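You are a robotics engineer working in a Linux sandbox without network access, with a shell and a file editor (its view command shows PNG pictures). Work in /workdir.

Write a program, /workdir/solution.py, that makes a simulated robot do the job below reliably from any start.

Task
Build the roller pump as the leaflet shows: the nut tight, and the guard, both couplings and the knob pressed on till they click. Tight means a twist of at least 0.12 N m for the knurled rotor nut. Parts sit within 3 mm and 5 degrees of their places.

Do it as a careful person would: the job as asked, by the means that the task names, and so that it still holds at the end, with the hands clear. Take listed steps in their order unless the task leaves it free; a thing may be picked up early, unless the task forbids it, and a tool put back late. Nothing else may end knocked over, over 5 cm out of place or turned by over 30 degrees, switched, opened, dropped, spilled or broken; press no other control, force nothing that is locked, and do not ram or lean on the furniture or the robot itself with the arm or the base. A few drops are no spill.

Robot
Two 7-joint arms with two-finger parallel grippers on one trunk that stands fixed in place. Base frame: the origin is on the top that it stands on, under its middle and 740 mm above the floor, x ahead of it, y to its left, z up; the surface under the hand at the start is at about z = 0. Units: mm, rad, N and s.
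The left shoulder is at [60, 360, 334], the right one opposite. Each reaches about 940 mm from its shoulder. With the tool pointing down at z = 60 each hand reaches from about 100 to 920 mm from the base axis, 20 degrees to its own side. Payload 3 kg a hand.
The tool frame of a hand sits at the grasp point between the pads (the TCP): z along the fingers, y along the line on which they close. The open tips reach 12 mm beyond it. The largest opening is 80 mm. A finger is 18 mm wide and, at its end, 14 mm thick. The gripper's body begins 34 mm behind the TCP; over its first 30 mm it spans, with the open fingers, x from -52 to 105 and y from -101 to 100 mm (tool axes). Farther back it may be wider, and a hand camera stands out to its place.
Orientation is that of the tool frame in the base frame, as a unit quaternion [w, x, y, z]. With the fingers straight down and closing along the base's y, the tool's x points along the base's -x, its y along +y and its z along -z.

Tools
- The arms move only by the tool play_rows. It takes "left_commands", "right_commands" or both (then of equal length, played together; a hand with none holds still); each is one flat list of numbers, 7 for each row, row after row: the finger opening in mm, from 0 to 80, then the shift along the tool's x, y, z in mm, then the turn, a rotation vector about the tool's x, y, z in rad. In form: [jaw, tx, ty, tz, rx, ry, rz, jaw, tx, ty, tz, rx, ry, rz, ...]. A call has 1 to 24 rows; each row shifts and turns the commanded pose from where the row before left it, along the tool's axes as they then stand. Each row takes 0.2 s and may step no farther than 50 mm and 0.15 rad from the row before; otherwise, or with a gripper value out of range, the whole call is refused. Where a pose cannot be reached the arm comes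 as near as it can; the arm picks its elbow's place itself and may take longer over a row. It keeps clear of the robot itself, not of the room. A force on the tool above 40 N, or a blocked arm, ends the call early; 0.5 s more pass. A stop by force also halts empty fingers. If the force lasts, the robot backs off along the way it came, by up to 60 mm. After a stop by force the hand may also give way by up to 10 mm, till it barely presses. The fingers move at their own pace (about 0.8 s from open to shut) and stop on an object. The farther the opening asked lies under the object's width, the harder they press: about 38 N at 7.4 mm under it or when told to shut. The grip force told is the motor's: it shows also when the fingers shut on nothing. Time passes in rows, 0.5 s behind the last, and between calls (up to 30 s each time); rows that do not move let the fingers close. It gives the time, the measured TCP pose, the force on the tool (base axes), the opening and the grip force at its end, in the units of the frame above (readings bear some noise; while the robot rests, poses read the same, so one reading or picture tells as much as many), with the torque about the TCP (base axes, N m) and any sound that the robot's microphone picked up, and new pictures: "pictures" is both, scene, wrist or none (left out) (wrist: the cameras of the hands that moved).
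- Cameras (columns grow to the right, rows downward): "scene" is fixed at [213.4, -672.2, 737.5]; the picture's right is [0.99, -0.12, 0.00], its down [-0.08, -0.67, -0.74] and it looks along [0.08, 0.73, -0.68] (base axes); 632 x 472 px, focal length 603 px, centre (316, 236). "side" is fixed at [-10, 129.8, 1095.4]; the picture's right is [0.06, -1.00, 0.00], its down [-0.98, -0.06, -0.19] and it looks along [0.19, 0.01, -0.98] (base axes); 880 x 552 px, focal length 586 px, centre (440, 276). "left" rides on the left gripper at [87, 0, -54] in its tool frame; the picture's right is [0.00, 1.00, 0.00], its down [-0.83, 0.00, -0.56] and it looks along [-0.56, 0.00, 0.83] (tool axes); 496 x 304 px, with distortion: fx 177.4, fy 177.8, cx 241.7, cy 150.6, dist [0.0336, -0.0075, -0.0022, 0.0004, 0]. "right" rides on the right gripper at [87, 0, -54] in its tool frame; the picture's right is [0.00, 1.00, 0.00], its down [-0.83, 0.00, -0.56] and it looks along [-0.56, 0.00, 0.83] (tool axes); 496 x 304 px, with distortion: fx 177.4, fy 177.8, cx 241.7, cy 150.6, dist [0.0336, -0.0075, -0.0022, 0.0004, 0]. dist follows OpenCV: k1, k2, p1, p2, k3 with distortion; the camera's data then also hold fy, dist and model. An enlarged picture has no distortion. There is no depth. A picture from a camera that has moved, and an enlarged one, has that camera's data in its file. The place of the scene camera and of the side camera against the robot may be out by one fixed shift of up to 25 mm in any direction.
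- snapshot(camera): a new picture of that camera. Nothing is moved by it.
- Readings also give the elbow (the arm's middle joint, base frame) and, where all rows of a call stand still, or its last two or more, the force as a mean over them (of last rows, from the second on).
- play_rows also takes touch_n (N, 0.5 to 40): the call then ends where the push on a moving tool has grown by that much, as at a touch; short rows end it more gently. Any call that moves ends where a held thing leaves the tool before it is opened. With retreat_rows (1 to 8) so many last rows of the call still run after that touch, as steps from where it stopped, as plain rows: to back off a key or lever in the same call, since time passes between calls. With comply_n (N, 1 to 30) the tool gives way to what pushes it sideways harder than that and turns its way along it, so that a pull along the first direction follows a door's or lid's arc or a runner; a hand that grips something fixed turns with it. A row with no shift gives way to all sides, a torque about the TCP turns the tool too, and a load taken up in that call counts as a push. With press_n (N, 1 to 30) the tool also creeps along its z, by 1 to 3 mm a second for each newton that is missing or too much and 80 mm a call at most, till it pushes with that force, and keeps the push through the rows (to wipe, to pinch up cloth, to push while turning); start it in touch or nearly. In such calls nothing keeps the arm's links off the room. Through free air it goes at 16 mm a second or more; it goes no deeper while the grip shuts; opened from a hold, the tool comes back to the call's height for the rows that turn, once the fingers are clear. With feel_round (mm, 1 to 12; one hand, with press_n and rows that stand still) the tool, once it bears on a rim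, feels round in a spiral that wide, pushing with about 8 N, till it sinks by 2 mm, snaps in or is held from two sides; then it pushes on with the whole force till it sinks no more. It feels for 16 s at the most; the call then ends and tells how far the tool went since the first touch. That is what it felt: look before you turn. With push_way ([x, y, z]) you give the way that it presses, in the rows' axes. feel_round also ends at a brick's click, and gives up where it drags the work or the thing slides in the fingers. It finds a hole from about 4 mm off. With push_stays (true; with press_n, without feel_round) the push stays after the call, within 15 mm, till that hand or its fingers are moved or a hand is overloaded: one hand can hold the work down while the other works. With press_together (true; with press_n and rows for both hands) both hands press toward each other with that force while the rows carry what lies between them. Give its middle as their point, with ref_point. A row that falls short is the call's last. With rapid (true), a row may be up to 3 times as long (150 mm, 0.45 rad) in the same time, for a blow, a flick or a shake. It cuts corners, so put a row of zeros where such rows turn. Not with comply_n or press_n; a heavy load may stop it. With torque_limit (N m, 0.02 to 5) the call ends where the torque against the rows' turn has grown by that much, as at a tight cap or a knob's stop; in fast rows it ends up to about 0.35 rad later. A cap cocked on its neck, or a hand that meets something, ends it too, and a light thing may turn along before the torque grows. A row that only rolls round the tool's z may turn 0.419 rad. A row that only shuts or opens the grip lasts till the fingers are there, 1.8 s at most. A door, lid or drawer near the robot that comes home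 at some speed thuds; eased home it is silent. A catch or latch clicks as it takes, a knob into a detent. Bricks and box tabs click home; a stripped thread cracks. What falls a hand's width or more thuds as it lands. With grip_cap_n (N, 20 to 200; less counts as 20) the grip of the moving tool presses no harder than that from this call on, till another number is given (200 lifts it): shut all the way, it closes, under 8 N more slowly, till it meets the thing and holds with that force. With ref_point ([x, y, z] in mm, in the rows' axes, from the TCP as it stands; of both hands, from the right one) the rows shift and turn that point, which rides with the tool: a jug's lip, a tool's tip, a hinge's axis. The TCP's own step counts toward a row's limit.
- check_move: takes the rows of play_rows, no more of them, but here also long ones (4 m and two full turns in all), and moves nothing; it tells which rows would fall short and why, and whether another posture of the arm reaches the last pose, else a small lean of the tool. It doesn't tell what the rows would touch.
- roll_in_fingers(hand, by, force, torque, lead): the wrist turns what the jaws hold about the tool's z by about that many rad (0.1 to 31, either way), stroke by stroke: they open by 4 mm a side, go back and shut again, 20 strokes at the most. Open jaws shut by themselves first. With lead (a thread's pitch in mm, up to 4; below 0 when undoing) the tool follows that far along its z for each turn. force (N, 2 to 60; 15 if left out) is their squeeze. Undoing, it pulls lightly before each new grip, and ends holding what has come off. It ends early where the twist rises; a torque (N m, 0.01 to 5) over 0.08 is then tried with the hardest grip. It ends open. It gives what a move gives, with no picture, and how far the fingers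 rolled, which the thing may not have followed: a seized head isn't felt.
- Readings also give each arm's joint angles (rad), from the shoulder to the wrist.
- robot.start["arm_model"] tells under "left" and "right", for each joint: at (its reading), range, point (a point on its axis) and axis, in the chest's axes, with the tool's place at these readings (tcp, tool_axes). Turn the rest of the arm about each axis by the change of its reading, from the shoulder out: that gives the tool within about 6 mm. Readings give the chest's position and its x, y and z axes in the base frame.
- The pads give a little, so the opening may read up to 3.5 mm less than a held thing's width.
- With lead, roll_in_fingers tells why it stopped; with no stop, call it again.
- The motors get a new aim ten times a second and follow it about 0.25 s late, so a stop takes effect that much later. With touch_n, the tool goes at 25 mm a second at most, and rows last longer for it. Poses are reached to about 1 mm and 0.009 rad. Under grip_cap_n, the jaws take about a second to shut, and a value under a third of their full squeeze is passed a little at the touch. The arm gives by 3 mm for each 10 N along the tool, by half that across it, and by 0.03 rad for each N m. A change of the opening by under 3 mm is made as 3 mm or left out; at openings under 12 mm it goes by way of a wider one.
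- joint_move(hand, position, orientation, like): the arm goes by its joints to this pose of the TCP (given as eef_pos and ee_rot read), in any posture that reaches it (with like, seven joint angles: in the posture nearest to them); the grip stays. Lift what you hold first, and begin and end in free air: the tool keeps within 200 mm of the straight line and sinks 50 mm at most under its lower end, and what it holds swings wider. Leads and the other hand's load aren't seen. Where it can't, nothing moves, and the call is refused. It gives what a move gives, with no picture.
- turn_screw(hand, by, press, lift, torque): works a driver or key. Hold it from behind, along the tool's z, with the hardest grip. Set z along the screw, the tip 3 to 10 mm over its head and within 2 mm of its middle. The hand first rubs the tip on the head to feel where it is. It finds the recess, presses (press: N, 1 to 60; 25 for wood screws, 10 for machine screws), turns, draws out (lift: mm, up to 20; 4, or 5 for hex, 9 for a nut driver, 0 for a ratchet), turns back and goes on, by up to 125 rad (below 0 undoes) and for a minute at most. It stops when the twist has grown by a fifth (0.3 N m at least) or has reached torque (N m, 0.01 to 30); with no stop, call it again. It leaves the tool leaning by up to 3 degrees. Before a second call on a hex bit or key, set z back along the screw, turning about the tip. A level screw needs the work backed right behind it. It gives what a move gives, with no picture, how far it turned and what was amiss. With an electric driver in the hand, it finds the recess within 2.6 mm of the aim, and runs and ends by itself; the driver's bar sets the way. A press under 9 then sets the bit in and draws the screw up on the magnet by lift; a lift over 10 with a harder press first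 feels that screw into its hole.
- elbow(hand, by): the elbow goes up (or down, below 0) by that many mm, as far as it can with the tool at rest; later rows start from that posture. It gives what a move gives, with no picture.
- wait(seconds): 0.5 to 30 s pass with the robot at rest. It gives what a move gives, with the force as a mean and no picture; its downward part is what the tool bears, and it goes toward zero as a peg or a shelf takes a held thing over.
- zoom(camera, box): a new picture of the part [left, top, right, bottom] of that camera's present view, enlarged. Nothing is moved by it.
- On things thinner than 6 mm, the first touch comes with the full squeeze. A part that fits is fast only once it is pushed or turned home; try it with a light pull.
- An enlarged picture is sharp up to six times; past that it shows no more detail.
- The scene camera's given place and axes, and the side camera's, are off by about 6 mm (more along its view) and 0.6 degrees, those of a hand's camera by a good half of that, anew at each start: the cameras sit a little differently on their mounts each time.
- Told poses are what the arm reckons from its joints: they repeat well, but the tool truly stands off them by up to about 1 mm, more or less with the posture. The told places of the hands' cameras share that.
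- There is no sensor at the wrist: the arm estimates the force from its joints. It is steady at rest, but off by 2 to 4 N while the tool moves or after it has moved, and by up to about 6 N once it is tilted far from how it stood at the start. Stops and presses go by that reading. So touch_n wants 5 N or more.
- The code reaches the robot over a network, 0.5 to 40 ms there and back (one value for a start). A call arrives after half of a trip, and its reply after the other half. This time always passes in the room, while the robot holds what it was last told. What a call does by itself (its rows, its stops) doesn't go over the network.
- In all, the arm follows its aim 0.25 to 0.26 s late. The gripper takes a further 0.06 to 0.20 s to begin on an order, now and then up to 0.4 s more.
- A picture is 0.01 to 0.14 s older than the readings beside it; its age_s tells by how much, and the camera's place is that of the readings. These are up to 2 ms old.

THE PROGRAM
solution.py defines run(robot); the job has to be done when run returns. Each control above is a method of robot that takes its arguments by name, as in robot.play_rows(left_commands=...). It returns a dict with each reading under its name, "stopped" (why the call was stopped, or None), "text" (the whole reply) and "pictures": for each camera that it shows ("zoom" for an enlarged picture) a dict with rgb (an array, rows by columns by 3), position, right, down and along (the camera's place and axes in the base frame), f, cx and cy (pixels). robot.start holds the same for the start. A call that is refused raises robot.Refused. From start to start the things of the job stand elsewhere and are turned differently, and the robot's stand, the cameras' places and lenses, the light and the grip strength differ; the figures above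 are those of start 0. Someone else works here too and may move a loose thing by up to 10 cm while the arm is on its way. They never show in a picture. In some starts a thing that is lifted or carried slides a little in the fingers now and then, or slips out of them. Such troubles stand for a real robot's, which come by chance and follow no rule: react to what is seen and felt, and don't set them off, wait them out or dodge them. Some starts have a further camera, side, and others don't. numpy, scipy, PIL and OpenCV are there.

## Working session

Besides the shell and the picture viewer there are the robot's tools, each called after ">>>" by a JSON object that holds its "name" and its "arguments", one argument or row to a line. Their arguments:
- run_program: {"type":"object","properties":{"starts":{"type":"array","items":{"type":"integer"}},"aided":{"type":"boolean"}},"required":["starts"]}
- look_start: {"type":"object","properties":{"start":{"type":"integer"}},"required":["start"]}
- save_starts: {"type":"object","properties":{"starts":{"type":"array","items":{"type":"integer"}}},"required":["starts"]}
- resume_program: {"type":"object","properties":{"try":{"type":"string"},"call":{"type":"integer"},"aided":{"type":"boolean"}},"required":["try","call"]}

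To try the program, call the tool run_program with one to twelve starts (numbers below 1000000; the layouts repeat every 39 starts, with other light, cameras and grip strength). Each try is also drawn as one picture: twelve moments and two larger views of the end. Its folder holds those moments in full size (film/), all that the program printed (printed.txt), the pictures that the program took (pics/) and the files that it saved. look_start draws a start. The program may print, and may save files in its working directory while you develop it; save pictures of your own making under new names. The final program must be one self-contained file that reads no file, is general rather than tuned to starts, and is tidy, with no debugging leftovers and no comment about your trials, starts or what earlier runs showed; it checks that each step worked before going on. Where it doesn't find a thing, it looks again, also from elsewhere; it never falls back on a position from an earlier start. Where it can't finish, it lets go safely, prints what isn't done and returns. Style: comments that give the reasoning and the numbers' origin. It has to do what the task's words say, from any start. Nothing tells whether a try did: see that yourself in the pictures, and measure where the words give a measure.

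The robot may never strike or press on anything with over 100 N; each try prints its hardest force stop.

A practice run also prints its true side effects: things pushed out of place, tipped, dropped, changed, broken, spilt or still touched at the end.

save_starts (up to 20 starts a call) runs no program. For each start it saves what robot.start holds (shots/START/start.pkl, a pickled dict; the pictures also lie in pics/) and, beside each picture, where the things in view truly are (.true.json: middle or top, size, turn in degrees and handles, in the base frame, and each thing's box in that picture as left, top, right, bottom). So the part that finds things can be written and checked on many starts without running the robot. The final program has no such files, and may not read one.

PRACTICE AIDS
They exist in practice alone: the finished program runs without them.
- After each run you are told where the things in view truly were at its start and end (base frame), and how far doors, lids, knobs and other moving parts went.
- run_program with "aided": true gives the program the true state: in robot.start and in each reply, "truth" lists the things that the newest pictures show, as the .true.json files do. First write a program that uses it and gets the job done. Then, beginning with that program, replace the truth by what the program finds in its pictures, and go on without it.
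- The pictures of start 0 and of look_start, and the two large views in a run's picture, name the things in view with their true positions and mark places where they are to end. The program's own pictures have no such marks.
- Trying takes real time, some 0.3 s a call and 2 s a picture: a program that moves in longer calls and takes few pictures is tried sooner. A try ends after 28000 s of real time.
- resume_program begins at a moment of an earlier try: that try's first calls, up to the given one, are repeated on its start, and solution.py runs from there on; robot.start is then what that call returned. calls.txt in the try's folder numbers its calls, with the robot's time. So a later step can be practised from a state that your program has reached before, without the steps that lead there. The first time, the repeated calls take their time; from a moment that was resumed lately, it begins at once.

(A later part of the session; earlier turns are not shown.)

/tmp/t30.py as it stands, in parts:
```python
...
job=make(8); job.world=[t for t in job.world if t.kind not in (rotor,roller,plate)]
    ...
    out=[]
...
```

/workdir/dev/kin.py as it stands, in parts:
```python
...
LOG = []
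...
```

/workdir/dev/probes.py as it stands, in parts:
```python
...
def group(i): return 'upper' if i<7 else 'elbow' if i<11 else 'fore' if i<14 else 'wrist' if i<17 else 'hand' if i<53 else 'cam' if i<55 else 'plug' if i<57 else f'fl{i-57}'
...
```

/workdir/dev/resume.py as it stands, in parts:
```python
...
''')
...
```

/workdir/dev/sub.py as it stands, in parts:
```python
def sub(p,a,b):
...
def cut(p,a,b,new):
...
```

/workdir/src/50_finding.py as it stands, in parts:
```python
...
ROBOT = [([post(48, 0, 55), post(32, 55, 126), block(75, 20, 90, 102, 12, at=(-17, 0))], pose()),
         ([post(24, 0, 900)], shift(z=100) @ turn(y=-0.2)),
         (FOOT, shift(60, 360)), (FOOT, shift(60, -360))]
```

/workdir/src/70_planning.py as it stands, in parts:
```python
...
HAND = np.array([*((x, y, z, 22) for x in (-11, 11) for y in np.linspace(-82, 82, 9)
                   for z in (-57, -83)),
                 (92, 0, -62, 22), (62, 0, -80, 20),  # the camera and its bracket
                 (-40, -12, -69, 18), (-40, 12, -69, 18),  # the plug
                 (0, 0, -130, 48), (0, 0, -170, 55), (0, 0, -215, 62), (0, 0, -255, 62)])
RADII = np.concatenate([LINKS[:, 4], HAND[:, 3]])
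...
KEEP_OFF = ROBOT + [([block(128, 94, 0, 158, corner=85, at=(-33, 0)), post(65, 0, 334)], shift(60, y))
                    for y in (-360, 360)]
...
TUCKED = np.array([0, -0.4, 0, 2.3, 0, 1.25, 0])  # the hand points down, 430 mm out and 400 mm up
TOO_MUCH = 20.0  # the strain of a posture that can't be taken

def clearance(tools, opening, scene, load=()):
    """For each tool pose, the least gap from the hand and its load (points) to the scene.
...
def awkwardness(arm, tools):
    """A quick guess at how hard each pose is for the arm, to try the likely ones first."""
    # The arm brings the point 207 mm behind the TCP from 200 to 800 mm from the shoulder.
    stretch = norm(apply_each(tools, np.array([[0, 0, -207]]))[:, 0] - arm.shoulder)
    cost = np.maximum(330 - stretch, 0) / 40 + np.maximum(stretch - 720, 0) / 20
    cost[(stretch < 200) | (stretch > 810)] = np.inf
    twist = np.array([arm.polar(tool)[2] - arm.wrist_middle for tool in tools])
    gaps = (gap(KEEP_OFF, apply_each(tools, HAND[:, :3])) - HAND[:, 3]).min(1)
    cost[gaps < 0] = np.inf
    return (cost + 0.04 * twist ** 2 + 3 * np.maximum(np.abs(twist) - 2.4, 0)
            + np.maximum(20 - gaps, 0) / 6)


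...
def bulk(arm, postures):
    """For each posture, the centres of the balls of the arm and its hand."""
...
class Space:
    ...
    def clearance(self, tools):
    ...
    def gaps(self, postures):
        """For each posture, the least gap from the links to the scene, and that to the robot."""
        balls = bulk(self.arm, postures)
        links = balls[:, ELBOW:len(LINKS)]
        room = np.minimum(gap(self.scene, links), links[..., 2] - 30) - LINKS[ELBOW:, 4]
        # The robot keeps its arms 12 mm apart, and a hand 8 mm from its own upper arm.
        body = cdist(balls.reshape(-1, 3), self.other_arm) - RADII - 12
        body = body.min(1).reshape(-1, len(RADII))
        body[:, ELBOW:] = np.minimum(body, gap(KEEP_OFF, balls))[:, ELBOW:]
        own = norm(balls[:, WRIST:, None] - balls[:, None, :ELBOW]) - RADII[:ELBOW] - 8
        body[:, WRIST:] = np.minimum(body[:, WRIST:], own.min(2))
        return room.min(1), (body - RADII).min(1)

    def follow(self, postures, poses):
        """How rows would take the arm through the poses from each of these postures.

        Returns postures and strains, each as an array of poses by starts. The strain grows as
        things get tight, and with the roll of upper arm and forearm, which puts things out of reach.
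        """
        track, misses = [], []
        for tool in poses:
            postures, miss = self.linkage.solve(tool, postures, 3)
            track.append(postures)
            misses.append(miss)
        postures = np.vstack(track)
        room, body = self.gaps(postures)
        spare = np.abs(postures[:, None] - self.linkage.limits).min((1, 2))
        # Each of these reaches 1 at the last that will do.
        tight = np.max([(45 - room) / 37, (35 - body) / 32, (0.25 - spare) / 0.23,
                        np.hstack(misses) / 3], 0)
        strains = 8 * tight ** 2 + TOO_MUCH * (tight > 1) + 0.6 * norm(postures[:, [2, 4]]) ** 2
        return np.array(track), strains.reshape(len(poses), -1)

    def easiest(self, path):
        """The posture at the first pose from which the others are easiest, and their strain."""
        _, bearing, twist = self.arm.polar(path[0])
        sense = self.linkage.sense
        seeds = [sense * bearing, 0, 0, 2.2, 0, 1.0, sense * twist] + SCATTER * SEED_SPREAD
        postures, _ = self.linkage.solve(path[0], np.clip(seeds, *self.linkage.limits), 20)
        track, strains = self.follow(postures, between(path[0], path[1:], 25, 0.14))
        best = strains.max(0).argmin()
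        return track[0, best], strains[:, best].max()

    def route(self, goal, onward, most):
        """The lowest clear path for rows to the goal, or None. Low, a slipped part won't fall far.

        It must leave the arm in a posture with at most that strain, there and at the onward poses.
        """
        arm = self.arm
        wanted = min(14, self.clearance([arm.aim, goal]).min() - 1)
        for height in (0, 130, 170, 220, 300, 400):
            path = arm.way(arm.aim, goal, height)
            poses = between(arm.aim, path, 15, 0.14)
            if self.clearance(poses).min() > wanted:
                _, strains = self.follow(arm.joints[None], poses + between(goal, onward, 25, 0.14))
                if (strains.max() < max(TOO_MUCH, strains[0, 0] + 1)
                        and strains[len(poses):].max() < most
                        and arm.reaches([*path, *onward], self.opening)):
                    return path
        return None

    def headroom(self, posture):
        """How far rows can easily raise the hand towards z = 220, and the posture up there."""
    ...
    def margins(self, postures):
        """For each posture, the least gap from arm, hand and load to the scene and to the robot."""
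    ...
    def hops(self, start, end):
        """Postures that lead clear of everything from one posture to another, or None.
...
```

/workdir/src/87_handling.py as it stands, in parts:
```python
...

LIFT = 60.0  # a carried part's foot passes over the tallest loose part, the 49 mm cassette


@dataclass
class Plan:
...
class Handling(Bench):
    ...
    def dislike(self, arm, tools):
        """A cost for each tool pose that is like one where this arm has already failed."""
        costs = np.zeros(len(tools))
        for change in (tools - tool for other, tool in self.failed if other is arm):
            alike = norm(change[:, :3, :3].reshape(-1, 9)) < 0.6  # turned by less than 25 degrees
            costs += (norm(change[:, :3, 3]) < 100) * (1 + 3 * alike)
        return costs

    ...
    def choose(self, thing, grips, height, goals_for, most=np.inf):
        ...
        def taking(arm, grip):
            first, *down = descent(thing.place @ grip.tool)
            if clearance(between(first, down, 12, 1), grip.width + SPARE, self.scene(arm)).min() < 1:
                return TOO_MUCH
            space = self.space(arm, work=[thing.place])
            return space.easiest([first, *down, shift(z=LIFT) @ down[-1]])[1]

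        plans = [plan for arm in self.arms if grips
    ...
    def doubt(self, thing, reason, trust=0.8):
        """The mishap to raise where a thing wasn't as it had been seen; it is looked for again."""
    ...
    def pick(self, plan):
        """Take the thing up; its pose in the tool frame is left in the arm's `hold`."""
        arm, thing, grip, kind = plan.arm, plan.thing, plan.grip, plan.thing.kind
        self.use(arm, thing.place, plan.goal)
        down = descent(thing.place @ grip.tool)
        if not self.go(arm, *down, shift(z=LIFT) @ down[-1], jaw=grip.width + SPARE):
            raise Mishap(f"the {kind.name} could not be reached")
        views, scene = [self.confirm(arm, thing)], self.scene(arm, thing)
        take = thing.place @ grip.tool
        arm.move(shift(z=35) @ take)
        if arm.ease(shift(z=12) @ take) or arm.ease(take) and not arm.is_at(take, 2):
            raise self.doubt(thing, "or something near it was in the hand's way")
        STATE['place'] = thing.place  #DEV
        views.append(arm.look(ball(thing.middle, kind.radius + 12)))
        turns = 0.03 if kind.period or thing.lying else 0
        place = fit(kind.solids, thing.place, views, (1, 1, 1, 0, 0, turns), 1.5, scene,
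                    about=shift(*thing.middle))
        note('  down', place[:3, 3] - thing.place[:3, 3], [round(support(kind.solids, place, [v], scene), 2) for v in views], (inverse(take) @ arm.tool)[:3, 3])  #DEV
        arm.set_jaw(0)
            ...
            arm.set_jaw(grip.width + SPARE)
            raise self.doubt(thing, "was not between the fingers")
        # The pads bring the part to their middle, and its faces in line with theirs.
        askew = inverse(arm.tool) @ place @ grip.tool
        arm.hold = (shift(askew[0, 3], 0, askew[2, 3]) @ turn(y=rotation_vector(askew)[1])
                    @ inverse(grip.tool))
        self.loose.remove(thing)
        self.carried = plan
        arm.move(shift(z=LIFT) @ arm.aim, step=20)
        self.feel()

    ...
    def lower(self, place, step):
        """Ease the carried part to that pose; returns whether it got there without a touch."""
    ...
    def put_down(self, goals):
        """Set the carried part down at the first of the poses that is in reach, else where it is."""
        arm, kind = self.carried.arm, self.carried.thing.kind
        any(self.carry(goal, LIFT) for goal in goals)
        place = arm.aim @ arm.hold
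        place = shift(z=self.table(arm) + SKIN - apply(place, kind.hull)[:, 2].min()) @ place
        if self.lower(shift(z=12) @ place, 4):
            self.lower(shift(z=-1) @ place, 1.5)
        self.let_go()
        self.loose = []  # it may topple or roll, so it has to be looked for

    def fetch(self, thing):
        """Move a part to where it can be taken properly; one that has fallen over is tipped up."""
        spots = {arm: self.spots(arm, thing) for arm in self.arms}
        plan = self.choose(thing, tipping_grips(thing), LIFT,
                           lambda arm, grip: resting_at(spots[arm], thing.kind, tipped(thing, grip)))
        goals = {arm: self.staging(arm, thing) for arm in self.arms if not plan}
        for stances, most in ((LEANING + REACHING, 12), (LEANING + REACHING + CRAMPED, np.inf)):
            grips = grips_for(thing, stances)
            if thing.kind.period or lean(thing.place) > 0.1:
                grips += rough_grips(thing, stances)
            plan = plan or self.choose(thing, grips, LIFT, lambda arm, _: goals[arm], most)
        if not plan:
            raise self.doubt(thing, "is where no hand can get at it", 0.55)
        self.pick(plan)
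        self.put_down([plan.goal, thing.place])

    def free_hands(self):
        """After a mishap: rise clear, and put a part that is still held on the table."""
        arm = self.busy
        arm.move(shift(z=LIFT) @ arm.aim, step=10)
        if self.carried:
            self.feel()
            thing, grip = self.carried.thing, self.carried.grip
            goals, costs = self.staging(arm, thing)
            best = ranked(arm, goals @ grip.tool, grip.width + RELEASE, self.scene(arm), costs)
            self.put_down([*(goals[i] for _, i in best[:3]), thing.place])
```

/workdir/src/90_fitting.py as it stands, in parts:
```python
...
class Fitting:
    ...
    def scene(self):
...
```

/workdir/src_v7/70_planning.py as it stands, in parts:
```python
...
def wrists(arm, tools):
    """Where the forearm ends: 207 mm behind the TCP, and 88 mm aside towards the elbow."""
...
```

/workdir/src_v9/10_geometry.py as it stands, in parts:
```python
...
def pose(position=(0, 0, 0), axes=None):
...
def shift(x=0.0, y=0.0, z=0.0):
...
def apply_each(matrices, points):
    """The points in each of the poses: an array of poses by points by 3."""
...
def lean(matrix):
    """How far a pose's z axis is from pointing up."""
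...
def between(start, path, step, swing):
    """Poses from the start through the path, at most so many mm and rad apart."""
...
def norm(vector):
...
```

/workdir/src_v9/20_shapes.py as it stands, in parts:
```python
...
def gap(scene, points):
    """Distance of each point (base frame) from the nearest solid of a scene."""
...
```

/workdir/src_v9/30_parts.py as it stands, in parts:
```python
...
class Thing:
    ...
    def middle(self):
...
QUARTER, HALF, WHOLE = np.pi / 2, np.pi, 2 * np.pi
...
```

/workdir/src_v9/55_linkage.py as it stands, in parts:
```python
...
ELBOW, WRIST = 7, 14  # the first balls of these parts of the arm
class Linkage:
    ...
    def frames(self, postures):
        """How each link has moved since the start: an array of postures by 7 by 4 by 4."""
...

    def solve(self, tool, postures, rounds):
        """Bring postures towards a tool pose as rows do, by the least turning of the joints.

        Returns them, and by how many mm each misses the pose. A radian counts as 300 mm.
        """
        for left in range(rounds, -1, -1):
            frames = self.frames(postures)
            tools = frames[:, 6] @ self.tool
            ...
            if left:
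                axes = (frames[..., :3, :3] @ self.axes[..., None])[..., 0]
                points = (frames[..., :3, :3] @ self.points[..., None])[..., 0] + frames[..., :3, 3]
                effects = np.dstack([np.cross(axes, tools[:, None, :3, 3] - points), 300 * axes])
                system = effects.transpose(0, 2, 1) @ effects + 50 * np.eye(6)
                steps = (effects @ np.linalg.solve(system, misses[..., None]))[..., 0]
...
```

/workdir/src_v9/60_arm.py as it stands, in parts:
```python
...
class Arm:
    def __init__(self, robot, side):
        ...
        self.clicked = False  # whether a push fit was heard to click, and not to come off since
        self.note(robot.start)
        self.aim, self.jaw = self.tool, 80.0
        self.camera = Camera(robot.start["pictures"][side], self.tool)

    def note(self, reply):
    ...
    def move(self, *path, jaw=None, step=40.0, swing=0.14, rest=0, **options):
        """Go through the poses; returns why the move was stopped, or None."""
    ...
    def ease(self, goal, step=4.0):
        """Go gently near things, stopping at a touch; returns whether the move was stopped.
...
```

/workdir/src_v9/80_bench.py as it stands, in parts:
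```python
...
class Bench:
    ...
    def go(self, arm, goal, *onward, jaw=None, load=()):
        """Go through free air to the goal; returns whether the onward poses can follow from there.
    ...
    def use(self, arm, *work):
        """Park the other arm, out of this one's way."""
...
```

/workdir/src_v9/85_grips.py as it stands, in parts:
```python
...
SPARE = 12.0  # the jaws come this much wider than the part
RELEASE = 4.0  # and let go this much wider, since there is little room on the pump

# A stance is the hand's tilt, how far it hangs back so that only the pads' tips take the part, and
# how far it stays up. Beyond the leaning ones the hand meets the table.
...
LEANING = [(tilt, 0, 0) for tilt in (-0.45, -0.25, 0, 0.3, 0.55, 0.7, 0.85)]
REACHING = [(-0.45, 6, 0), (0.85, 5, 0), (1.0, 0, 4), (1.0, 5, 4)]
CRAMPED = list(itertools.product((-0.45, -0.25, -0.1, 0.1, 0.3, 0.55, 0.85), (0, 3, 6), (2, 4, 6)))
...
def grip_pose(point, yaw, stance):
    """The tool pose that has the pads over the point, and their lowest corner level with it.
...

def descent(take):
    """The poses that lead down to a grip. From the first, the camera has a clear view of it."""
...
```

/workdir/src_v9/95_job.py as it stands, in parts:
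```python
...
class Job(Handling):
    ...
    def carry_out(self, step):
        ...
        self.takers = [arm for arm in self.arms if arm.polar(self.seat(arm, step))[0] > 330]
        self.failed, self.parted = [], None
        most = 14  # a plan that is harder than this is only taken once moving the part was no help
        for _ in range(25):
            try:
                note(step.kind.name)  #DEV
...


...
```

```bash
cd /workdir && cat runs/052_start8/printed.txt | head -14 | cut -c1-200; cat dev/probes.py | head -40; sed -n 1,40p dev/x_probe.py
```

```text
nut [ 12.32 257.53   7.  ] 0.9937251931742618
go True [ 0.49  0.42  0.81  2.79 -0.1   1.06  0.35]
seen [ 11.1  256.07   7.  ]
(0.93, 7, 0) 0 -85:x3.0(-25) -80:OK(-10) -75:OK(-8) -70:OK(-8) -65:x4.0(-8) -60:x14.0(-9) -55:x32.0(-12) -50:x39.0(-20)
(0.93, 7, 0) -24 -85:x16.0(-41) -80:x7.0(-30) -75:OK(-15) -70:OK(-0) -65:OK(2) -60:x9.0(2) -55:x17.0(-4) -50:x26.0(-11)
(1.0, 5, 0) 0 -85:x5.0(-33) -80:OK(-21) -75:OK(-7) -70:OK(-3) -65:x4.0(-3) -60:x12.0(-3) -55:x32.0(-11) -50:x39.0(-19)
(1.0, 5, 0) -24 -85:x19.0(-49) -80:x10.0(-37) -75:OK(-25) -70:OK(-11) -65:OK(3) -60:x7.0(3) -55:x16.0(-3) -50:x25.0(-10)
(1.0, 8, 0) 0 -85:x5.0(-34) -80:OK(-22) -75:OK(-7) -70:OK(0) -65:OK(-0) -60:x9.0(-1) -55:x19.0(-8) -50:x35.0(-16)
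(1.0, 8, 0) -24 -85:x18.0(-52) -80:x10.0(-39) -75:OK(-25) -70:OK(-11) -65:OK(2) -60:x4.0(6) -55:x12.0(-1) -50:x21.0(-7)
(1.04, 5, 3.5) 0 -85:x6.0(-38) -80:OK(-27) -75:OK(-10) -70:OK(1) -65:x4.0(1) -60:x26.0(-2) -55:x32.0(-10) -50:x37.0(-18)
(1.04, 5, 3.5) -24 -85:x19.0(-54) -80:x11.0(-41) -75:OK(-30) -70:OK(-14) -65:OK(-2) -60:x6.0(5) -55:x15.0(-2) -50:x24.0(-8)
(1.08, 4, 7) 0 -85:x6.0(-44) -80:OK(-31) -75:OK(-16) -70:x17.0(-4) -65:x24.0(4) -60:x27.0(-1) -55:x33.0(-9) -50:x37.0(-17)
(1.08, 4, 7) -24 -85:x19.0(-58) -80:x11.0(-45) -75:OK(-34) -70:OK(-17) -65:OK(-7) -60:x6.0(5) -55:x14.0(-1) -50:x23.0(-8)
go True [ 2.06  0.3   0.06  2.7  -0.08  1.14  0.01]
exec(open('/workdir/dev/lib.py').read())
from mock import Mock
import collections
P=pickle.load(open('/workdir/runs/042_start0/probes.pkl','rb')); ARMS={s:Arm(Mock(0),s) for s in ('left','right')}
for p in P:
    m=re.search(r'\(row (\d+): ([^;]*)',p['text']); p['why']=m and m.group(2); p['k']=int(m.group(1))-p['lead'] if m else len(p['Q'])
    p['kind']='mast' if abs(p['target'][1])<1 else 'own' if (p['target'][1]>0)==(p['side']=='left') else 'other'
def pairs(p,Q):
    arm=ARMS[p['side']]; other=ARMS['left' if p['side']=='right' else 'right']; B=bulk(arm,Q); O=bulk(other,p['other'][None])[0]; out={}
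    for j in range(8): out[f'o{j}']=norm(B-O[j])-RADII[j]-RADII
    for j in range(7): g=norm(B-B[:,j:j+1])-RADII[j]-RADII; g[:,:WRIST]=999; out[f's{j}']=g
    for n,(solids,place) in zip(('mf','mast','fl','fr'),ROBOT):
        for j,s in enumerate(solids): g=gap([([s],place)],B)-RADII; g[:,:ELBOW]=999; out[f'{n[0] if n[0]=="f" else n}{j}'+('' if n[0]!='f' else '')+(n[1] if n[0]=='f' else '')]=g
    return out
def group(i): return 'upper' if i<7 else 'elbow' if i<11 else 'fore' if i<14 else 'wrist' if i<17 else 'hand' if i<53 else 'cam' if i<55 else 'plug' if i<57 else f'fl{i-57}'
if __name__=='__main__':
    print(collections.Counter((p['kind'],p['why'],'early' if p['k']<1 else 'free' if p['k']>=len(p['Q']) else 'hit') for p in P))
    st=collections.defaultdict(list)
    for p in P:
        if p['k']<1 or (p['why'] and 'meet' not in p['why']): continue
        k=min(p['k'],len(p['Q'])-1); d=pairs(p,p['Q'][k:k+1]); n=min(d,key=lambda n:d[n].min()); i=d[n][0].argmin()
        st[(p['kind'],n.rstrip('lr'),group(i),(p['why'] or 'FREE')[-4:])].append(d[n].min())
    for k,v in sorted(st.items()):
        if len(v)>2: print(*k,len(v),np.percentile(v,[0,25,50,75,100]).round())
def run(robot):
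    job = Job(Proxy(robot)); rng = np.random.default_rng(1); out = []
    for arm in job.arms:
        arm.move(shift(z=HIGH - arm.aim[2, 3]) @ arm.aim, pose((LOOKOUTS[0][0], arm.shoulder[1], HIGH), arm.aim[:3, :3]))
    for k, bearing, jaw in ((0, 1.2, 80), (0, 2.6, 36), (1, 1.9, 36), (1, 1.2, 80)):
        arm, other = job.arms[k], job.arms[1 - k]
        job.space(other).swing(np.array([other.linkage.sense * other.outward * bearing, *TUCKED[1:]]))
        job.go(arm, hand_pose((400, arm.outward * 150, 300), -arm.outward * 0.5), jaw=jaw)
        sp = job.space(arm); sp.scene = []
        for target, count in ((other.shoulder[:2], 90), (arm.shoulder[:2], 70), (np.zeros(2), 50)):
            n = 0
            for _ in range(4000):
                b = rng.uniform(-2.2, 2.2); u = np.array([np.cos(b), np.sin(b), 0]); z = rng.choice([15, 15, 50, 90, 150, 220]); r0 = rng.uniform(200, 340)
                T = hand_pose(np.append(target, z) + r0 * u, rng.uniform(-np.pi, np.pi), rng.choice([0, 0, -0.45, 0.55, 0.85]))
                path = arm.way(arm.aim, T, 0); lead = len(path)
                if lead > 6 or awkwardness(arm, T[None])[0] > 8: continue
                steps = [shift(*-u * 8 * j) @ T for j in range(1, 24 - lead)]
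                poses = between(arm.aim, path, 40, 0.14); q = arm.joints[None]; Q = []; ok = True
                for t in poses + steps:
                    q, miss = arm.linkage.solve(t, q, 3)
                    if miss[0] > 1 or np.abs(q - arm.linkage.limits).min() < 0.03: break
                    Q.append(q[0])
                if len(Q) < len(poses) + 4: continue
                Q = np.array(Q); body = sp.gaps(Q)[1]
                if body[:len(poses)].min() < 45 or body[-1] > 5: continue
                Q = Q[len(poses) - 1:]; rows = arm.rows([arm.aim, *path, *steps[:len(Q) - 1]], jaw)
                try: text = robot.check_move(**arm.commands(rows))['text']
                except robot.Refused as e: continue
                out.append(dict(side=arm.side, other=other.joints, jaw=jaw, Q=Q, lead=lead, text=text, target=target)); n += 1
                if n == count: break
            note(k, bearing, target, n)
            pickle.dump(out, open('probes.pkl', 'wb'))
    job.use(None)
```

```bash
cd /workdir && export OMP_NUM_THREADS=1 && cat > /tmp/t45.py <<'EOF'
exec(open('/workdir/dev/probes.py').read().split("if __name__")[0])
free=collections.defaultdict(list); hit=collections.defaultdict(list)
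for p in P:
    if p['kind']=='mast' or p['k']<1 or (p['why'] and 'meet' not in p['why']): continue
    arm=ARMS[p['side']]; k=min(p['k'],len(p['Q'])); B=bulk(arm,p['Q'][k-1:k+1]); B[:,:ELBOW]=2000
    G=gap(KEEP_OFF,B)-RADII; F=gap(ROBOT,B)-RADII
    for g in ('hand','cam','plug','fl0','fl1'):
        idx=[i for i in range(len(RADII)) if group(i)==g]; i=idx[G[0,idx].argmin()]
        if G[0,i]<8: free[(p['kind'],g)].append((G[0,i],B[0,i,2],F[0,i]))
    if len(B)>1:
        i=G[1].argmin(); b=B[1,i,:2]-p['target']
        if G[1,i]<10: hit[(p['kind'],group(i))].append((G[1,i],B[1,i,2],np.degrees(np.arctan2(b[1],b[0]))))
for k,v in sorted(free.items()): print('free',k,len(v),*[f'{a:.0f}@z{b:.0f}(F{c:.0f})' for a,b,c in sorted(v)[:12]])
for k,v in sorted(hit.items()): print('hit',k,len(v),*[f'{a:.0f}@z{b:.0f},{c:.0f}' for a,b,c in sorted(v)[::-1][:40]])
EOF
python3 /tmp/t45.py | cut -c1-600
```

```text
free ('other', 'cam') 21 -5@z191(F-0) -2@z125(F26) -2@z116(F24) 1@z116(F26) 1@z125(F27) 2@z212(F7) 2@z116(F24) 3@z152(F38) 3@z77(F25) 4@z125(F32) 4@z152(F42) 4@z152(F43)
free ('other', 'fl1') 5 3@z168(F40) 3@z168(F40) 6@z168(F44) 7@z168(F45) 7@z185(F38)
free ('other', 'hand') 140 -7@z98(F15) -7@z233(F-2) -6@z147(F30) -5@z107(F15) -5@z147(F33) -5@z147(F31) -4@z160(F33) -3@z276(F2) -3@z160(F34) -3@z98(F19) -3@z72(F20) -3@z98(F18)
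free ('other', 'plug') 8 -1@z84(F19) -0@z84(F19) 0@z119(F27) 1@z84(F23) 3@z84(F25) 6@z84(F28) 7@z84(F29) 7@z130(F36)
free ('own', 'cam') 66 -18@z125(F14) -16@z125(F15) -16@z160(F20) -11@z160(F25) -9@z125(F21) -7@z125(F23) -6@z125(F24) -6@z125(F23) -5@z125(F23) -4@z125(F25) -4@z125(F25) -4@z125(F23)
free ('own', 'fl1') 6 -6@z160(F29) 4@z160(F41) 4@z160(F42) 6@z160(F42) 7@z127(F29) 8@z160(F43)
free ('own', 'hand') 131 -14@z62(F5) -13@z72(F13) -13@z62(F9) -11@z62(F11) -10@z62(F9) -9@z61(F12) -9@z62(F20) -8@z61(F11) -8@z69(F9) -8@z61(F11) -8@z97(F23) -8@z78(F14)
free ('own', 'plug') 3 -0@z84(F21) 1@z84(F22) 1@z84(F22)
hit ('other', 'cam') 24 9@z251,42 9@z282,55 6@z191,-4 4@z321,28 3@z212,36 2@z112,33 0@z112,86 -1@z77,12 -2@z152,62 -2@z77,42 -2@z77,-3 -2@z212,-67 -2@z77,60 -3@z152,19 -3@z152,-35 -4@z77,27 -4@z125,-34 -6@z116,2 -6@z212,-51 -7@z125,3 -7@z116,44 -10@z116,45 -10@z125,23 -13@z191,67
hit ('other', 'fl1') 2 -5@z168,-55 -5@z168,-52
hit ('other', 'fl2') 1 -7@z157,87
hit ('other', 'fl3') 4 9@z258,98 -5@z280,-52 -9@z245,-47 -11@z245,-46
hit ('other', 'fore') 2 5@z532,-99 4@z549,-100
hit ('other', 'hand') 165 10@z120,-67 9@z233,-55 6@z233,58 6@z266,-58 6@z233,52 6@z277,46 6@z233,56 5@z115,61 4@z233,-33 4@z130,36 4@z80,26 4@z71,59 3@z137,54 3@z72,90 3@z230,33 3@z146,20 3@z207,82 3@z61,50 2@z277,-80 2@z233,-13 2@z106,-50 2@z133,-43 2@z144,96 1@z71,-7 1@z72,39 1@z120,-76 1@z69,8 1@z144,93 1@z98,40 1@z207,50 1@z98,-8 0@z61,15 0@z85,63 0@z72,85 0@z204,-72 0@z71,-4 -0@z206,32 -0@z147,62 -0@z71,37 -0@z98,-58
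hit ('other', 'plug') 14 9@z95,-2 6@z95,50 5@z170,16 5@z95,20 4@z95,33 2@z95,37 2@z170,59 1@z130,36 -1@z130,-6 -1@z84,35 -2@z84,57 -5@z84,27 -8@z119,43 -9@z84,12
hit ('other', 'wrist') 11 7@z251,-36 1@z286,-18 -2@z251,-21 -3@z252,-23 -5@z222,-29 -7@z325,-26 -8@z279,-98 -9@z286,-17 -9@z320,-35 -24@z297,-44 -29@z222,-28
hit ('own', 'cam') 62 8@z330,36 3@z77,26 1@z77,23 1@z77,28 0@z77,23 0@z77,-7 -1@z77,14 -1@z77,10 -2@z160,45 -3@z77,21 -3@z77,7 -3@z125,-9 -3@z77,21 -4@z77,-16 -4@z125,-1 -4@z77,24 -4@z77,7 -4@z77,10 -4@z77,4 -4@z77,3 -4@z77,-7 -5@z125,38 -5@z125,-49 -5@z125,-56 -5@z125,-25 -5@z125,33 -6@z116,17 -6@z77,146 -6@z125,1 -6@z125,20 -6@z125,-44 -6@z125,-46 -7@z125,3 -7@z125,-16 -8@z77,23 -8@z77,-8 -9@z125,-31 -9@z125,-51 -9@z116,36 -9@z125,11
hit ('own', 'fl2') 2 3@z157,155 -16@z157,147
hit ('own', 'fl3') 1 -24@z183,-21
hit ('own', 'hand') 141 3@z98,74 2@z61,8 2@z61,-21 2@z61,-63 2@z61,-20 2@z62,-33 2@z96,-5 2@z80,74 2@z61,14 2@z61,-1 1@z61,-11 1@z96,-87 1@z72,61 1@z61,3 1@z61,-1 0@z72,64 0@z61,-13 0@z61,-74 -0@z61,-33 -0@z61,-1 -0@z61,38 -0@z61,3 -1@z85,32 -1@z69,-79 -1@z61,-35 -1@z61,12 -2@z61,-22 -2@z61,-15 -2@z61,-56 -2@z62,3 -2@z62,10 -2@z85,47 -2@z61,-36 -2@z61,12 -2@z61,-66 -2@z61,12 -2@z80,86 -2@z85,26 -2@z69,-85 -2@z61,-6
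hit ('own', 'plug') 3 -7@z84,-13 -7@z84,16 -8@z84,-17
```

```bash
cd /workdir && export OMP_NUM_THREADS=1
cat > /tmp/e1.py <<'EOF'
exec(open('/workdir/dev/sub.py').read())
sub('55_linkage', '''    def solve(self, tool, postures, rounds):''', '''    def effects(self, frames):
        """How a turn of each joint shifts and turns the tool. A radian counts as 300 mm."""
        axes = (frames[..., :3, :3] @ self.axes[..., None])[..., 0]
        points = (frames[..., :3, :3] @ self.points[..., None])[..., 0] + frames[..., :3, 3]
        tools = frames[:, 6:] @ self.tool
        return np.dstack([np.cross(axes, tools[..., :3, 3] - points), 300 * axes])

    def give(self, postures):
        """How many mm the tool can go straight up for a radian of the joints' turning."""
        return 1 / norm(np.linalg.pinv(self.effects(self.frames(postures)))[:, 2])

    def solve(self, tool, postures, rounds):''')
sub('55_linkage', '''        Returns them, and by how many mm each misses the pose. A radian counts as 300 mm.''', '''        Returns them, and by how many mm each misses the pose.''')
cut('55_linkage', '''                axes = (frames[..., :3, :3] @ self.axes[..., None])[..., 0]
                points''', '''                system =''', '''                effects = self.effects(frames)
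''')
sub('70_planning', '''        strains = 8 * tight ** 2 + TOO_MUCH * (tight > 1) + 0.6 * norm(postures[:, [2, 4]]) ** 2
        return np.array(track), strains.reshape(len(poses), -1)
''', '''        strains = 8 * tight ** 2 + TOO_MUCH * (tight > 1) + 0.6 * norm(postures[:, [2, 4]]) ** 2
        return np.array(track), strains.reshape(len(poses), -1)

    def stiffness(self, postures):
        """A strain for working in postures with little give, where a touch comes as a blow."""
        return np.maximum(60 - self.linkage.give(postures), 0) / 4
''')
sub('70_planning', '''        best = strains.max(0).argmin()
        return track[0, best], strains[:, best].max()''', '''        strains = strains.max(0) + self.stiffness(track[-1])
        return track[0, strains.argmin()], strains.min()''')
sub('70_planning', '''                _, strains = self.follow(arm.joints[None], poses + between(goal, onward, 25, 0.14))
''', '''                track, strains = self.follow(arm.joints[None],
                                             poses + between(goal, onward, 25, 0.14))
''')
sub('70_planning', '''and strains[len(poses):].max() < most''', '''and strains[len(poses):].max() + self.stiffness(track[-1]) < most''')
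sub('70_planning', 'TOO_MUCH = 20.0', 'TOO_MUCH = 30.0')
sub('70_planning', '''    gaps = (gap(KEEP_OFF, apply_each(tools, HAND[:, :3])) - HAND[:, 3]).min(1)
''', '''    gaps = (gap(KEEP_OFF, apply_each(tools, HAND[:, :3])) - HAND[:, 3]).min(1) + arm.leeway
''')
sub('70_planning', '''        body[:, ELBOW:] = np.minimum(body, gap(KEEP_OFF, balls))[:, ELBOW:]''', '''        body[:, ELBOW:] = np.minimum(body, gap(KEEP_OFF, balls) + self.arm.leeway)[:, ELBOW:]''')
sub('60_arm', '''        self.note(robot.start)
''', '''        self.leeway = 0.0  # how much nearer than usual its plans may come to the robot's frame
        self.note(robot.start)
''')
sub('85_grips', '(1.0, 0, 4), (1.0, 5, 4)]', '(1.0, 0, 2), (1.0, 4, 2)]')
cut('85_grips', 'def descent(take):', None, '''def backed(tool, distance):
    """The pose that far over the tool's; or behind it, where the hand lies low, as in a nook."""
    return tool @ shift(z=-distance) if HALF - lean(tool) > 0.95 else shift(z=distance) @ tool


def descent(take):
    """The poses that lead to a grip and away. From the first, the camera has a clear view of it."""
    return [backed(take, 35) @ shift(z=-45), backed(take, 35), take, backed(take, LIFT)]
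''')
sub('87_handling', '''LIFT = 60.0  # a carried part's foot passes over the tallest loose part, the 49 mm cassette


''', '')
sub('85_grips', '''RELEASE = 4.0  # and let go this much wider, since there is little room on the pump
''', '''RELEASE = 4.0  # and let go this much wider, since there is little room on the pump
LIFT = 60.0  # a carried part's foot passes over the tallest loose part, the 49 mm cassette
''')
sub('87_handling', '''            first, *down = descent(thing.place @ grip.tool)
            if clearance(between(first, down, 12, 1), grip.width + SPARE, self.scene(arm)).min() < 1:
                return TOO_MUCH
            space = self.space(arm, work=[thing.place])
            return space.easiest([first, *down, shift(z=LIFT) @ down[-1]])[1]
''', '''            path = descent(thing.place @ grip.tool)
            poses = between(path[0], path[1:3], 12, 1)
            if clearance(poses, grip.width + SPARE, self.scene(arm)).min() < 1:
                return TOO_MUCH
            return self.space(arm, work=[thing.place]).easiest(path)[1]
''')
sub('87_handling', '''        down = descent(thing.place @ grip.tool)
        if not self.go(arm, *down, shift(z=LIFT) @ down[-1], jaw=grip.width + SPARE):''', '''        if not self.go(arm, *descent(thing.place @ grip.tool), jaw=grip.width + SPARE):''')
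sub('87_handling', '''        arm.move(shift(z=35) @ take)
        if arm.ease(shift(z=12) @ take) or''', '''        arm.move(backed(take, 35))
        if arm.ease(backed(take, 12)) or''')
sub('87_handling', '''        arm.move(shift(z=LIFT) @ arm.aim, step=20)''', '''        arm.move(backed(arm.aim, LIFT), step=20)''')
sub('87_handling', '''        arm.move(shift(z=LIFT) @ arm.aim, step=10)''', '''        arm.move(backed(arm.aim, LIFT), step=10)''')
sub('87_handling', '''            self.lower(shift(z=-1) @ place, 1.5)
''', '''            self.lower(shift(z=-1) @ place, 1.5)
        arm.move(shift(z=0.5) @ arm.tool)  # else the finger tips would sink on to the table
''')
sub('87_handling', '''        if not plan:
            raise self.doubt(''', '''        if not plan:
            for arm in self.arms:  # KEEP_OFF errs on the safe side, and check_move has the last word
                arm.leeway = 10
            raise self.doubt(''')
sub('95_job', '''        self.failed, self.parted = [], None
''', '''        self.failed, self.parted = [], None
        for arm in self.arms:
            arm.leeway = 0
''')
EOF
cat dev/sub.py; python3 /tmp/e1.py && python3 dev/build.py dev && python3 dev/mock.py 0 | tail -1 && python3 dev/resume.py 041_start8 6
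```

```text
def sub(p,a,b):
    p='/workdir/src/'+p if '/' not in p else p
    s=open(p).read(); assert s.count(a)==1,(p,a,s.count(a)); open(p,'w').write(s.replace(a,b))
def cut(p,a,b,new):
    p='/workdir/src/'+p if '/' not in p else p
    s=open(p).read(); i=s.index(a); j=s.index(b,i) if b else len(s); open(p,'w').write(s[:i]+new+s[j:])Traceback (most recent call last):
  File "/tmp/e1.py", line 2, in <module>
    sub('55_linkage', '''    def solve(self, tool, postures, rounds):''', '''    def effects(self, frames):
    ~~~^^^^^^^^^^^^^^^^^^^^^^^^^^^^^^^^^^^^^^^^^^^^^^^^^^^^^^^^^^^^^^^^^^^^^^^^^^^^^^^^^^^^^^^^^^^^^^^^^^^^
            """How a turn of each joint shifts and turns the tool. A radian counts as 300 mm."""
            ^^^^^^^^^^^^^^^^^^^^^^^^^^^^^^^^^^^^^^^^^^^^^^^^^^^^^^^^^^^^^^^^^^^^^^^^^^^^^^^^^^^^
    ...<8 lines>...
    
    
        def solve(self, tool, postures, rounds):''')
        ^^^^^^^^^^^^^^^^^^^^^^^^^^^^^^^^^^^^^^^^^^^^
  File "<string>", line 3, in sub
FileNotFoundError: [Errno 2] No such file or directory: '/workdir/src/55_linkage'
```

```bash
cd /workdir && export OMP_NUM_THREADS=1 && sed -i "s#p='/workdir/src/'+p if '/' not in p else p#p='/workdir/src/'+p.removesuffix('.py')+'.py' if '/' not in p else p#" dev/sub.py && python3 /tmp/e1.py && python3 dev/build.py dev && python3 dev/mock.py 0 | tail -1 && cat > /tmp/t46.py <<'EOF'
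exec(open('/tmp/t30.py').read().split("for arm in job.arms")[0])
job.busy=job.arms[0]; job.takers=[job.arms[0]]
for lee in (0,10):
    for a in job.arms: a.leeway=lee
    LOG.clear(); t0=time.time()
    try: job.fetch(th)
    except Mishap as m: print(m)
    for l in LOG: print(*l[:9]) if l[0]!='FETCH' else print(l[:4],l[5])
    print(time.time()-t0)
EOF
python3 /tmp/t46.py | cut -c1-200;  python3 dev/resume.py 041_start8 6
```

```text
mock ok 15
[ 11. 256.   7.] [('cas', array([ 305., -204.])), ('nut', array([ 11., 256.])), ('gua', array([ 202., -531.])), ('inl', array([ 319., -388.])), ('out', array([304.,  71.])), ('kno', array([  40., -229
the nut is where no hand can get at it
  plan none 0
  plan none 0
  plan none 0
0.9310297966003418
the nut could not be reached
  plan none 0
  plan none 48
  plan left 10.233669755614269 17.052326632706357 [ 11. 256.   7.] [310. 100.   0.] 24 4.0 1.0
   swing right 0.0 0.0 3
   go left [-27.05 192.74  62.28] 6.707892974946857 ('swing', array([ 2.1 ,  0.29, -0.02,  2.68, -0.03,  1.17, -0.01]))
   swing left 0.0 90.12511371249154 None
14.125991106033325
try 041_start8 call 280
```

```bash
cd /workdir && export OMP_NUM_THREADS=1 && cat > /tmp/t47.py <<'EOF'
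exec(open('/tmp/t30.py').read().split("for arm in job.arms")[0])
arm=job.arms[0]; arm.leeway=10; job.use(arm,th.place)
for yaw in (-120,-75,-60):
    take=grip_pose((*th.middle[:2],1.4),np.radians(yaw),(1.0,4,2)); sp=job.space(arm,36)
    q,s=sp.easiest(descent(take)); print(yaw,q,s,sp.margins(q[None]))
    tool=arm.linkage.tools(q); rises=np.linspace(0,300,11)
    tr,st=sp.follow(q[None],[shift(z=r)@tool for r in rises]); print(st[:,0]); print(sp.margins(tr[:,0]).T); print(tr[::3,0])
    d,end=sp.headroom(q); t0=time.time(); h=sp.hops(arm.joints,end); print(d,h and len(h),time.time()-t0)
    t0=time.time(); h=sp.hops(arm.joints,q); print(h and len(h),time.time()-t0)
print(arm.joints, sp.margins(arm.joints[None]))
EOF
python3 /tmp/t47.py | cut -c1-200; grep -v "#" runs/052_start8/log.txt
```

```text
[ 11. 256.   7.] [('cas', array([ 305., -204.])), ('nut', array([ 11., 256.])), ('gua', array([ 202., -531.])), ('inl', array([ 319., -388.])), ('out', array([304.,  71.])), ('kno', array([  40., -229
-120 [ 2.1   0.3  -0.03  2.68 -0.02  1.16 -0.01] 6.6695571196229935 [[ 1.3  26.54]]
[ 0.56  1.06  2.31  4.02  6.18 38.75 41.71 45.03 48.64 52.48 57.41]
[[  1.3   31.3   61.3   91.3  121.3  151.3  181.3  183.55 182.88 173.06 163.71]
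 [ 26.54  23.34  17.8   12.31   6.88   1.53  -3.72  -8.86 -13.84 -18.64 -24.23]]
[[ 2.1   0.3  -0.03  2.68 -0.02  1.16 -0.01]
 [ 2.1  -0.01 -0.03  2.72 -0.02  1.43 -0.01]
 [ 2.1  -0.26 -0.03  2.68 -0.03  1.72 -0.01]
 [ 2.1  -0.42 -0.03  2.56 -0.03  2.   -0.01]]
68.2795495700829 None 13.906808137893677
10 0.9699795246124268
-75 [ 0.55  0.44  0.85  2.74 -0.16  1.12  0.37] 7.746445934165086 [[ 1.3  11.31]]
[ 4.83  5.15 39.51 49.77 56.33 56.99 55.53 53.04 50.09 46.98 43.9 ]
[[  1.3   31.3   61.3   91.31 121.3  151.3  181.3  199.76 204.62 208.52 204.04]
 [ 11.31  10.8    1.56 -14.06 -22.04 -22.9  -21.37 -18.58 -15.02 -10.96  -6.54]]
[[ 0.55  0.44  0.85  2.74 -0.16  1.12  0.37]
 [ 0.34 -0.15  1.23  2.77  0.29  1.44 -0.02]
 [ 0.54 -0.56  1.01  2.71  0.39  1.83 -0.22]
 [ 0.61 -0.72  0.84  2.59  0.31  2.11 -0.28]]
45.51969971338857 2 0.04024314880371094
2 0.041724205017089844
-60 [1.1  0.26 0.25 2.79 0.24 1.08 0.1 ] 6.831771636294964 [[ 1.3  28.28]]
[0.42 0.17 0.32 0.38 0.31 0.17 0.09 0.08 0.08 0.07 0.07]
[[  1.3   31.3   61.3   91.3  121.3  151.3  181.3  185.01 188.82 180.84 172.56]
 [ 28.28  33.14  38.18  43.5   49.14  55.09  61.29  60.19  50.64  46.82  49.19]]
[[ 1.1   0.26  0.25  2.79  0.24  1.08  0.1 ]
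 [ 1.09 -0.1   0.27  2.83  0.28  1.4   0.1 ]
 [ 1.09 -0.38  0.25  2.79  0.28  1.72  0.12]
 [ 1.09 -0.55  0.21  2.66  0.27  2.01  0.15]]
159.31894899686012 2 0.03767228126525879
2 0.04045581817626953
[ 0.29 -0.17 -0.03  2.01  0.16  1.93  0.27] [[ -1.32 223.48]]
[391s v0]    swing right 0.00 0.00 4
[399s v0]    go left [ 38.28 196.38  57.28] 1.49 ('swing', array([ 0.5 ,  0.41,  0.81,  2.79, -0.09,  1.06,  0.34]))
[399s v0]    swing left 0.00 46.49 2
[405s v1]   hover [-1.22 -1.46  0.  ] 0.78
[405s v1]   flipped 0.39
[419s v1]    go left [-27.   201.66  57.28] 0.30 ('swing', array([ 2.15,  0.3 , -0.03,  2.7 , -0.05,  1.14, -0.02]))
[432s v1]    swing left 46.49 139.48 7
[448s v1]    hop off [-0.08  0.    0.08  0.    0.02 -0.03 -0.04]
```

```bash
cd /workdir && export OMP_NUM_THREADS=1 && cat > /tmp/e2.py <<'EOF'
exec(open('/workdir/dev/sub.py').read())
sub('70_planning', '''    stretch = norm(apply_each(tools, np.array([[0, 0, -207]]))[:, 0] - arm.shoulder)
    cost = np.maximum(330 - stretch, 0) / 40 + np.maximum(stretch - 720, 0) / 20
''', '''    wrists = apply_each(tools, np.array([[0, 0, -207]]))[:, 0]
    stretch = norm(wrists - arm.shoulder)
    cost = np.maximum(330 - stretch, 0) / 40 + np.maximum(stretch - 720, 0) / 20
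    cost += np.maximum(-wrists[:, 0], 0) / 20  # the way in behind the mast is narrow
''')
sub('87_handling', '''            alike = norm(change[:, :3, :3].reshape(-1, 9)) < 0.6  # turned by less than 25 degrees
''', '''            alike = np.maximum(1 - norm(change[:, :3, :3].reshape(-1, 9)), 0)  # up to 40 degrees
''')
EOF
python3 /tmp/e2.py && python3 /tmp/t46.py | cut -c1-200;  python3 dev/resume.py 041_start8 6
```

```text
[ 11. 256.   7.] [('cas', array([ 305., -204.])), ('nut', array([ 11., 256.])), ('gua', array([ 202., -531.])), ('inl', array([ 319., -388.])), ('out', array([304.,  71.])), ('kno', array([  40., -229
the nut is where no hand can get at it
  plan none 0
  plan none 0
  plan none 0
1.0637526512145996
try 041_start8 call 280Traceback (most recent call last):
  File "/tmp/t46.py", line 6, in <module>
    try: job.fetch(th)
         ~~~~~~~~~^^^^
  File "/workdir/src/87_handling.py", line 243, in fetch
    self.pick(plan)
    ~~~~~~~~~^^^^^^
  File "<string>", line 37, in pick
  File "/workdir/src/87_handling.py", line 145, in pick
    self.loose.remove(thing)
    ~~~~~~~~~~~~~~~~~^^^^^^^
ValueError: list.remove(x): x not in list
```

>>> {"name": "resume_program", "arguments": {
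  "try": "041_start8",
  "call": 280
}}

```text
start 8: the program ran to its end; ended at 2235 s after 1401 calls; force stops 0; side effects: none; picture: runs/053_start8/film.png
truly, at the start (base frame, mm): pump rotor middle [161.0, 52.0, 16.0], turned 14.0 degrees; nylon roller middle [254.0, 33.0, 9.0], turned -67.0 degrees; nylon roller middle [278.0, -81.0, 9.0], turned -131.0 degrees; nylon roller middle [252.0, 309.0, 9.0], turned 25.0 degrees; nylon roller middle [291.0, 181.0, 9.0], turned 92.0 degrees; rotor plate middle [361.0, 225.0, 4.0], turned 32.0 degrees; hose cassette middle [292.0, -202.0, 25.0], turned 171.0 degrees; knurled rotor nut middle [11.0, 256.0, 7.0], turned -16.0 degrees; rotor guard middle [202.0, -531.0, 12.0], turned -112.0 degrees; inlet coupling middle [321.0, -387.0, 9.0], turned 27.0 degrees; outlet coupling middle [306.0, 70.0, 9.0], turned -30.0 degrees; speed knob middle [40.0, -229.0, 9.0], turned 152.0 degrees; pump leaflet middle [521.0, -116.0, 133.0], turned -90.0 degrees
truly, at the end (base frame, mm): pump rotor middle [175.0, -78.0, 64.0], turned 90.0 degrees; nylon roller middle [191.0, -94.0, 65.0], turned -169.0 degrees; nylon roller middle [158.0, -94.0, 65.0], turned -100.0 degrees; nylon roller middle [191.0, -61.0, 65.0], turned 144.0 degrees; nylon roller middle [158.0, -61.0, 65.0], turned 153.0 degrees; rotor plate middle [174.0, -78.0, 78.0], turned 0.0 degrees; hose cassette middle [174.0, -64.0, 71.0], turned 89.0 degrees; knurled rotor nut middle [175.0, -78.0, 90.0], turned -117.0 degrees; rotor guard middle [174.0, -77.0, 93.0], turned -1.0 degrees; inlet coupling middle [321.0, -387.0, 9.0], turned 27.0 degrees; outlet coupling middle [186.0, -143.0, 61.0], turned -28.0 degrees; speed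 knob middle [139.0, -172.0, 57.0], turned 167.0 degrees; meter cover middle [305.0, 700.0, 23.0], turned -90.0 degrees; meter chassis middle [175.0, 700.0, 32.0], turned -90.0 degrees; filtered sample flask middle [190.0, -855.0, 9.0], turned -95.0 degrees; optics block middle [186.0, 870.0, 10.0], turned -90.0 degrees
truly, parts that move: white sample box inner wall turns from 90 (shut) to 0 (open) degrees: -0 at the start, -0 to -0 on the way, -0 at the end
Trying again: the nut is where no hand can get at it.
Trying again: the nut is not where it was seen.
Trying again: the nut is not where it was seen.
Trying again: the cassette was not between the fingers.
Trying again: the cassette was not between the fingers.
Trying again: the outlet coupling is not on its seat.
Trying again: the outlet coupling is where no hand can get at it.
Trying again: the outlet coupling is not where it was seen.
Trying again: the outlet coupling is not where it was seen.
Trying again: the outlet coupling is not where it was seen.
Trying again: the outlet coupling is not where it was seen.
Trying again: the outlet coupling is not where it was seen.
Trying again: the outlet coupling is not where it was seen.
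Trying again: the outlet coupling is not where it was seen.
no outlet coupling was found that could be taken
```

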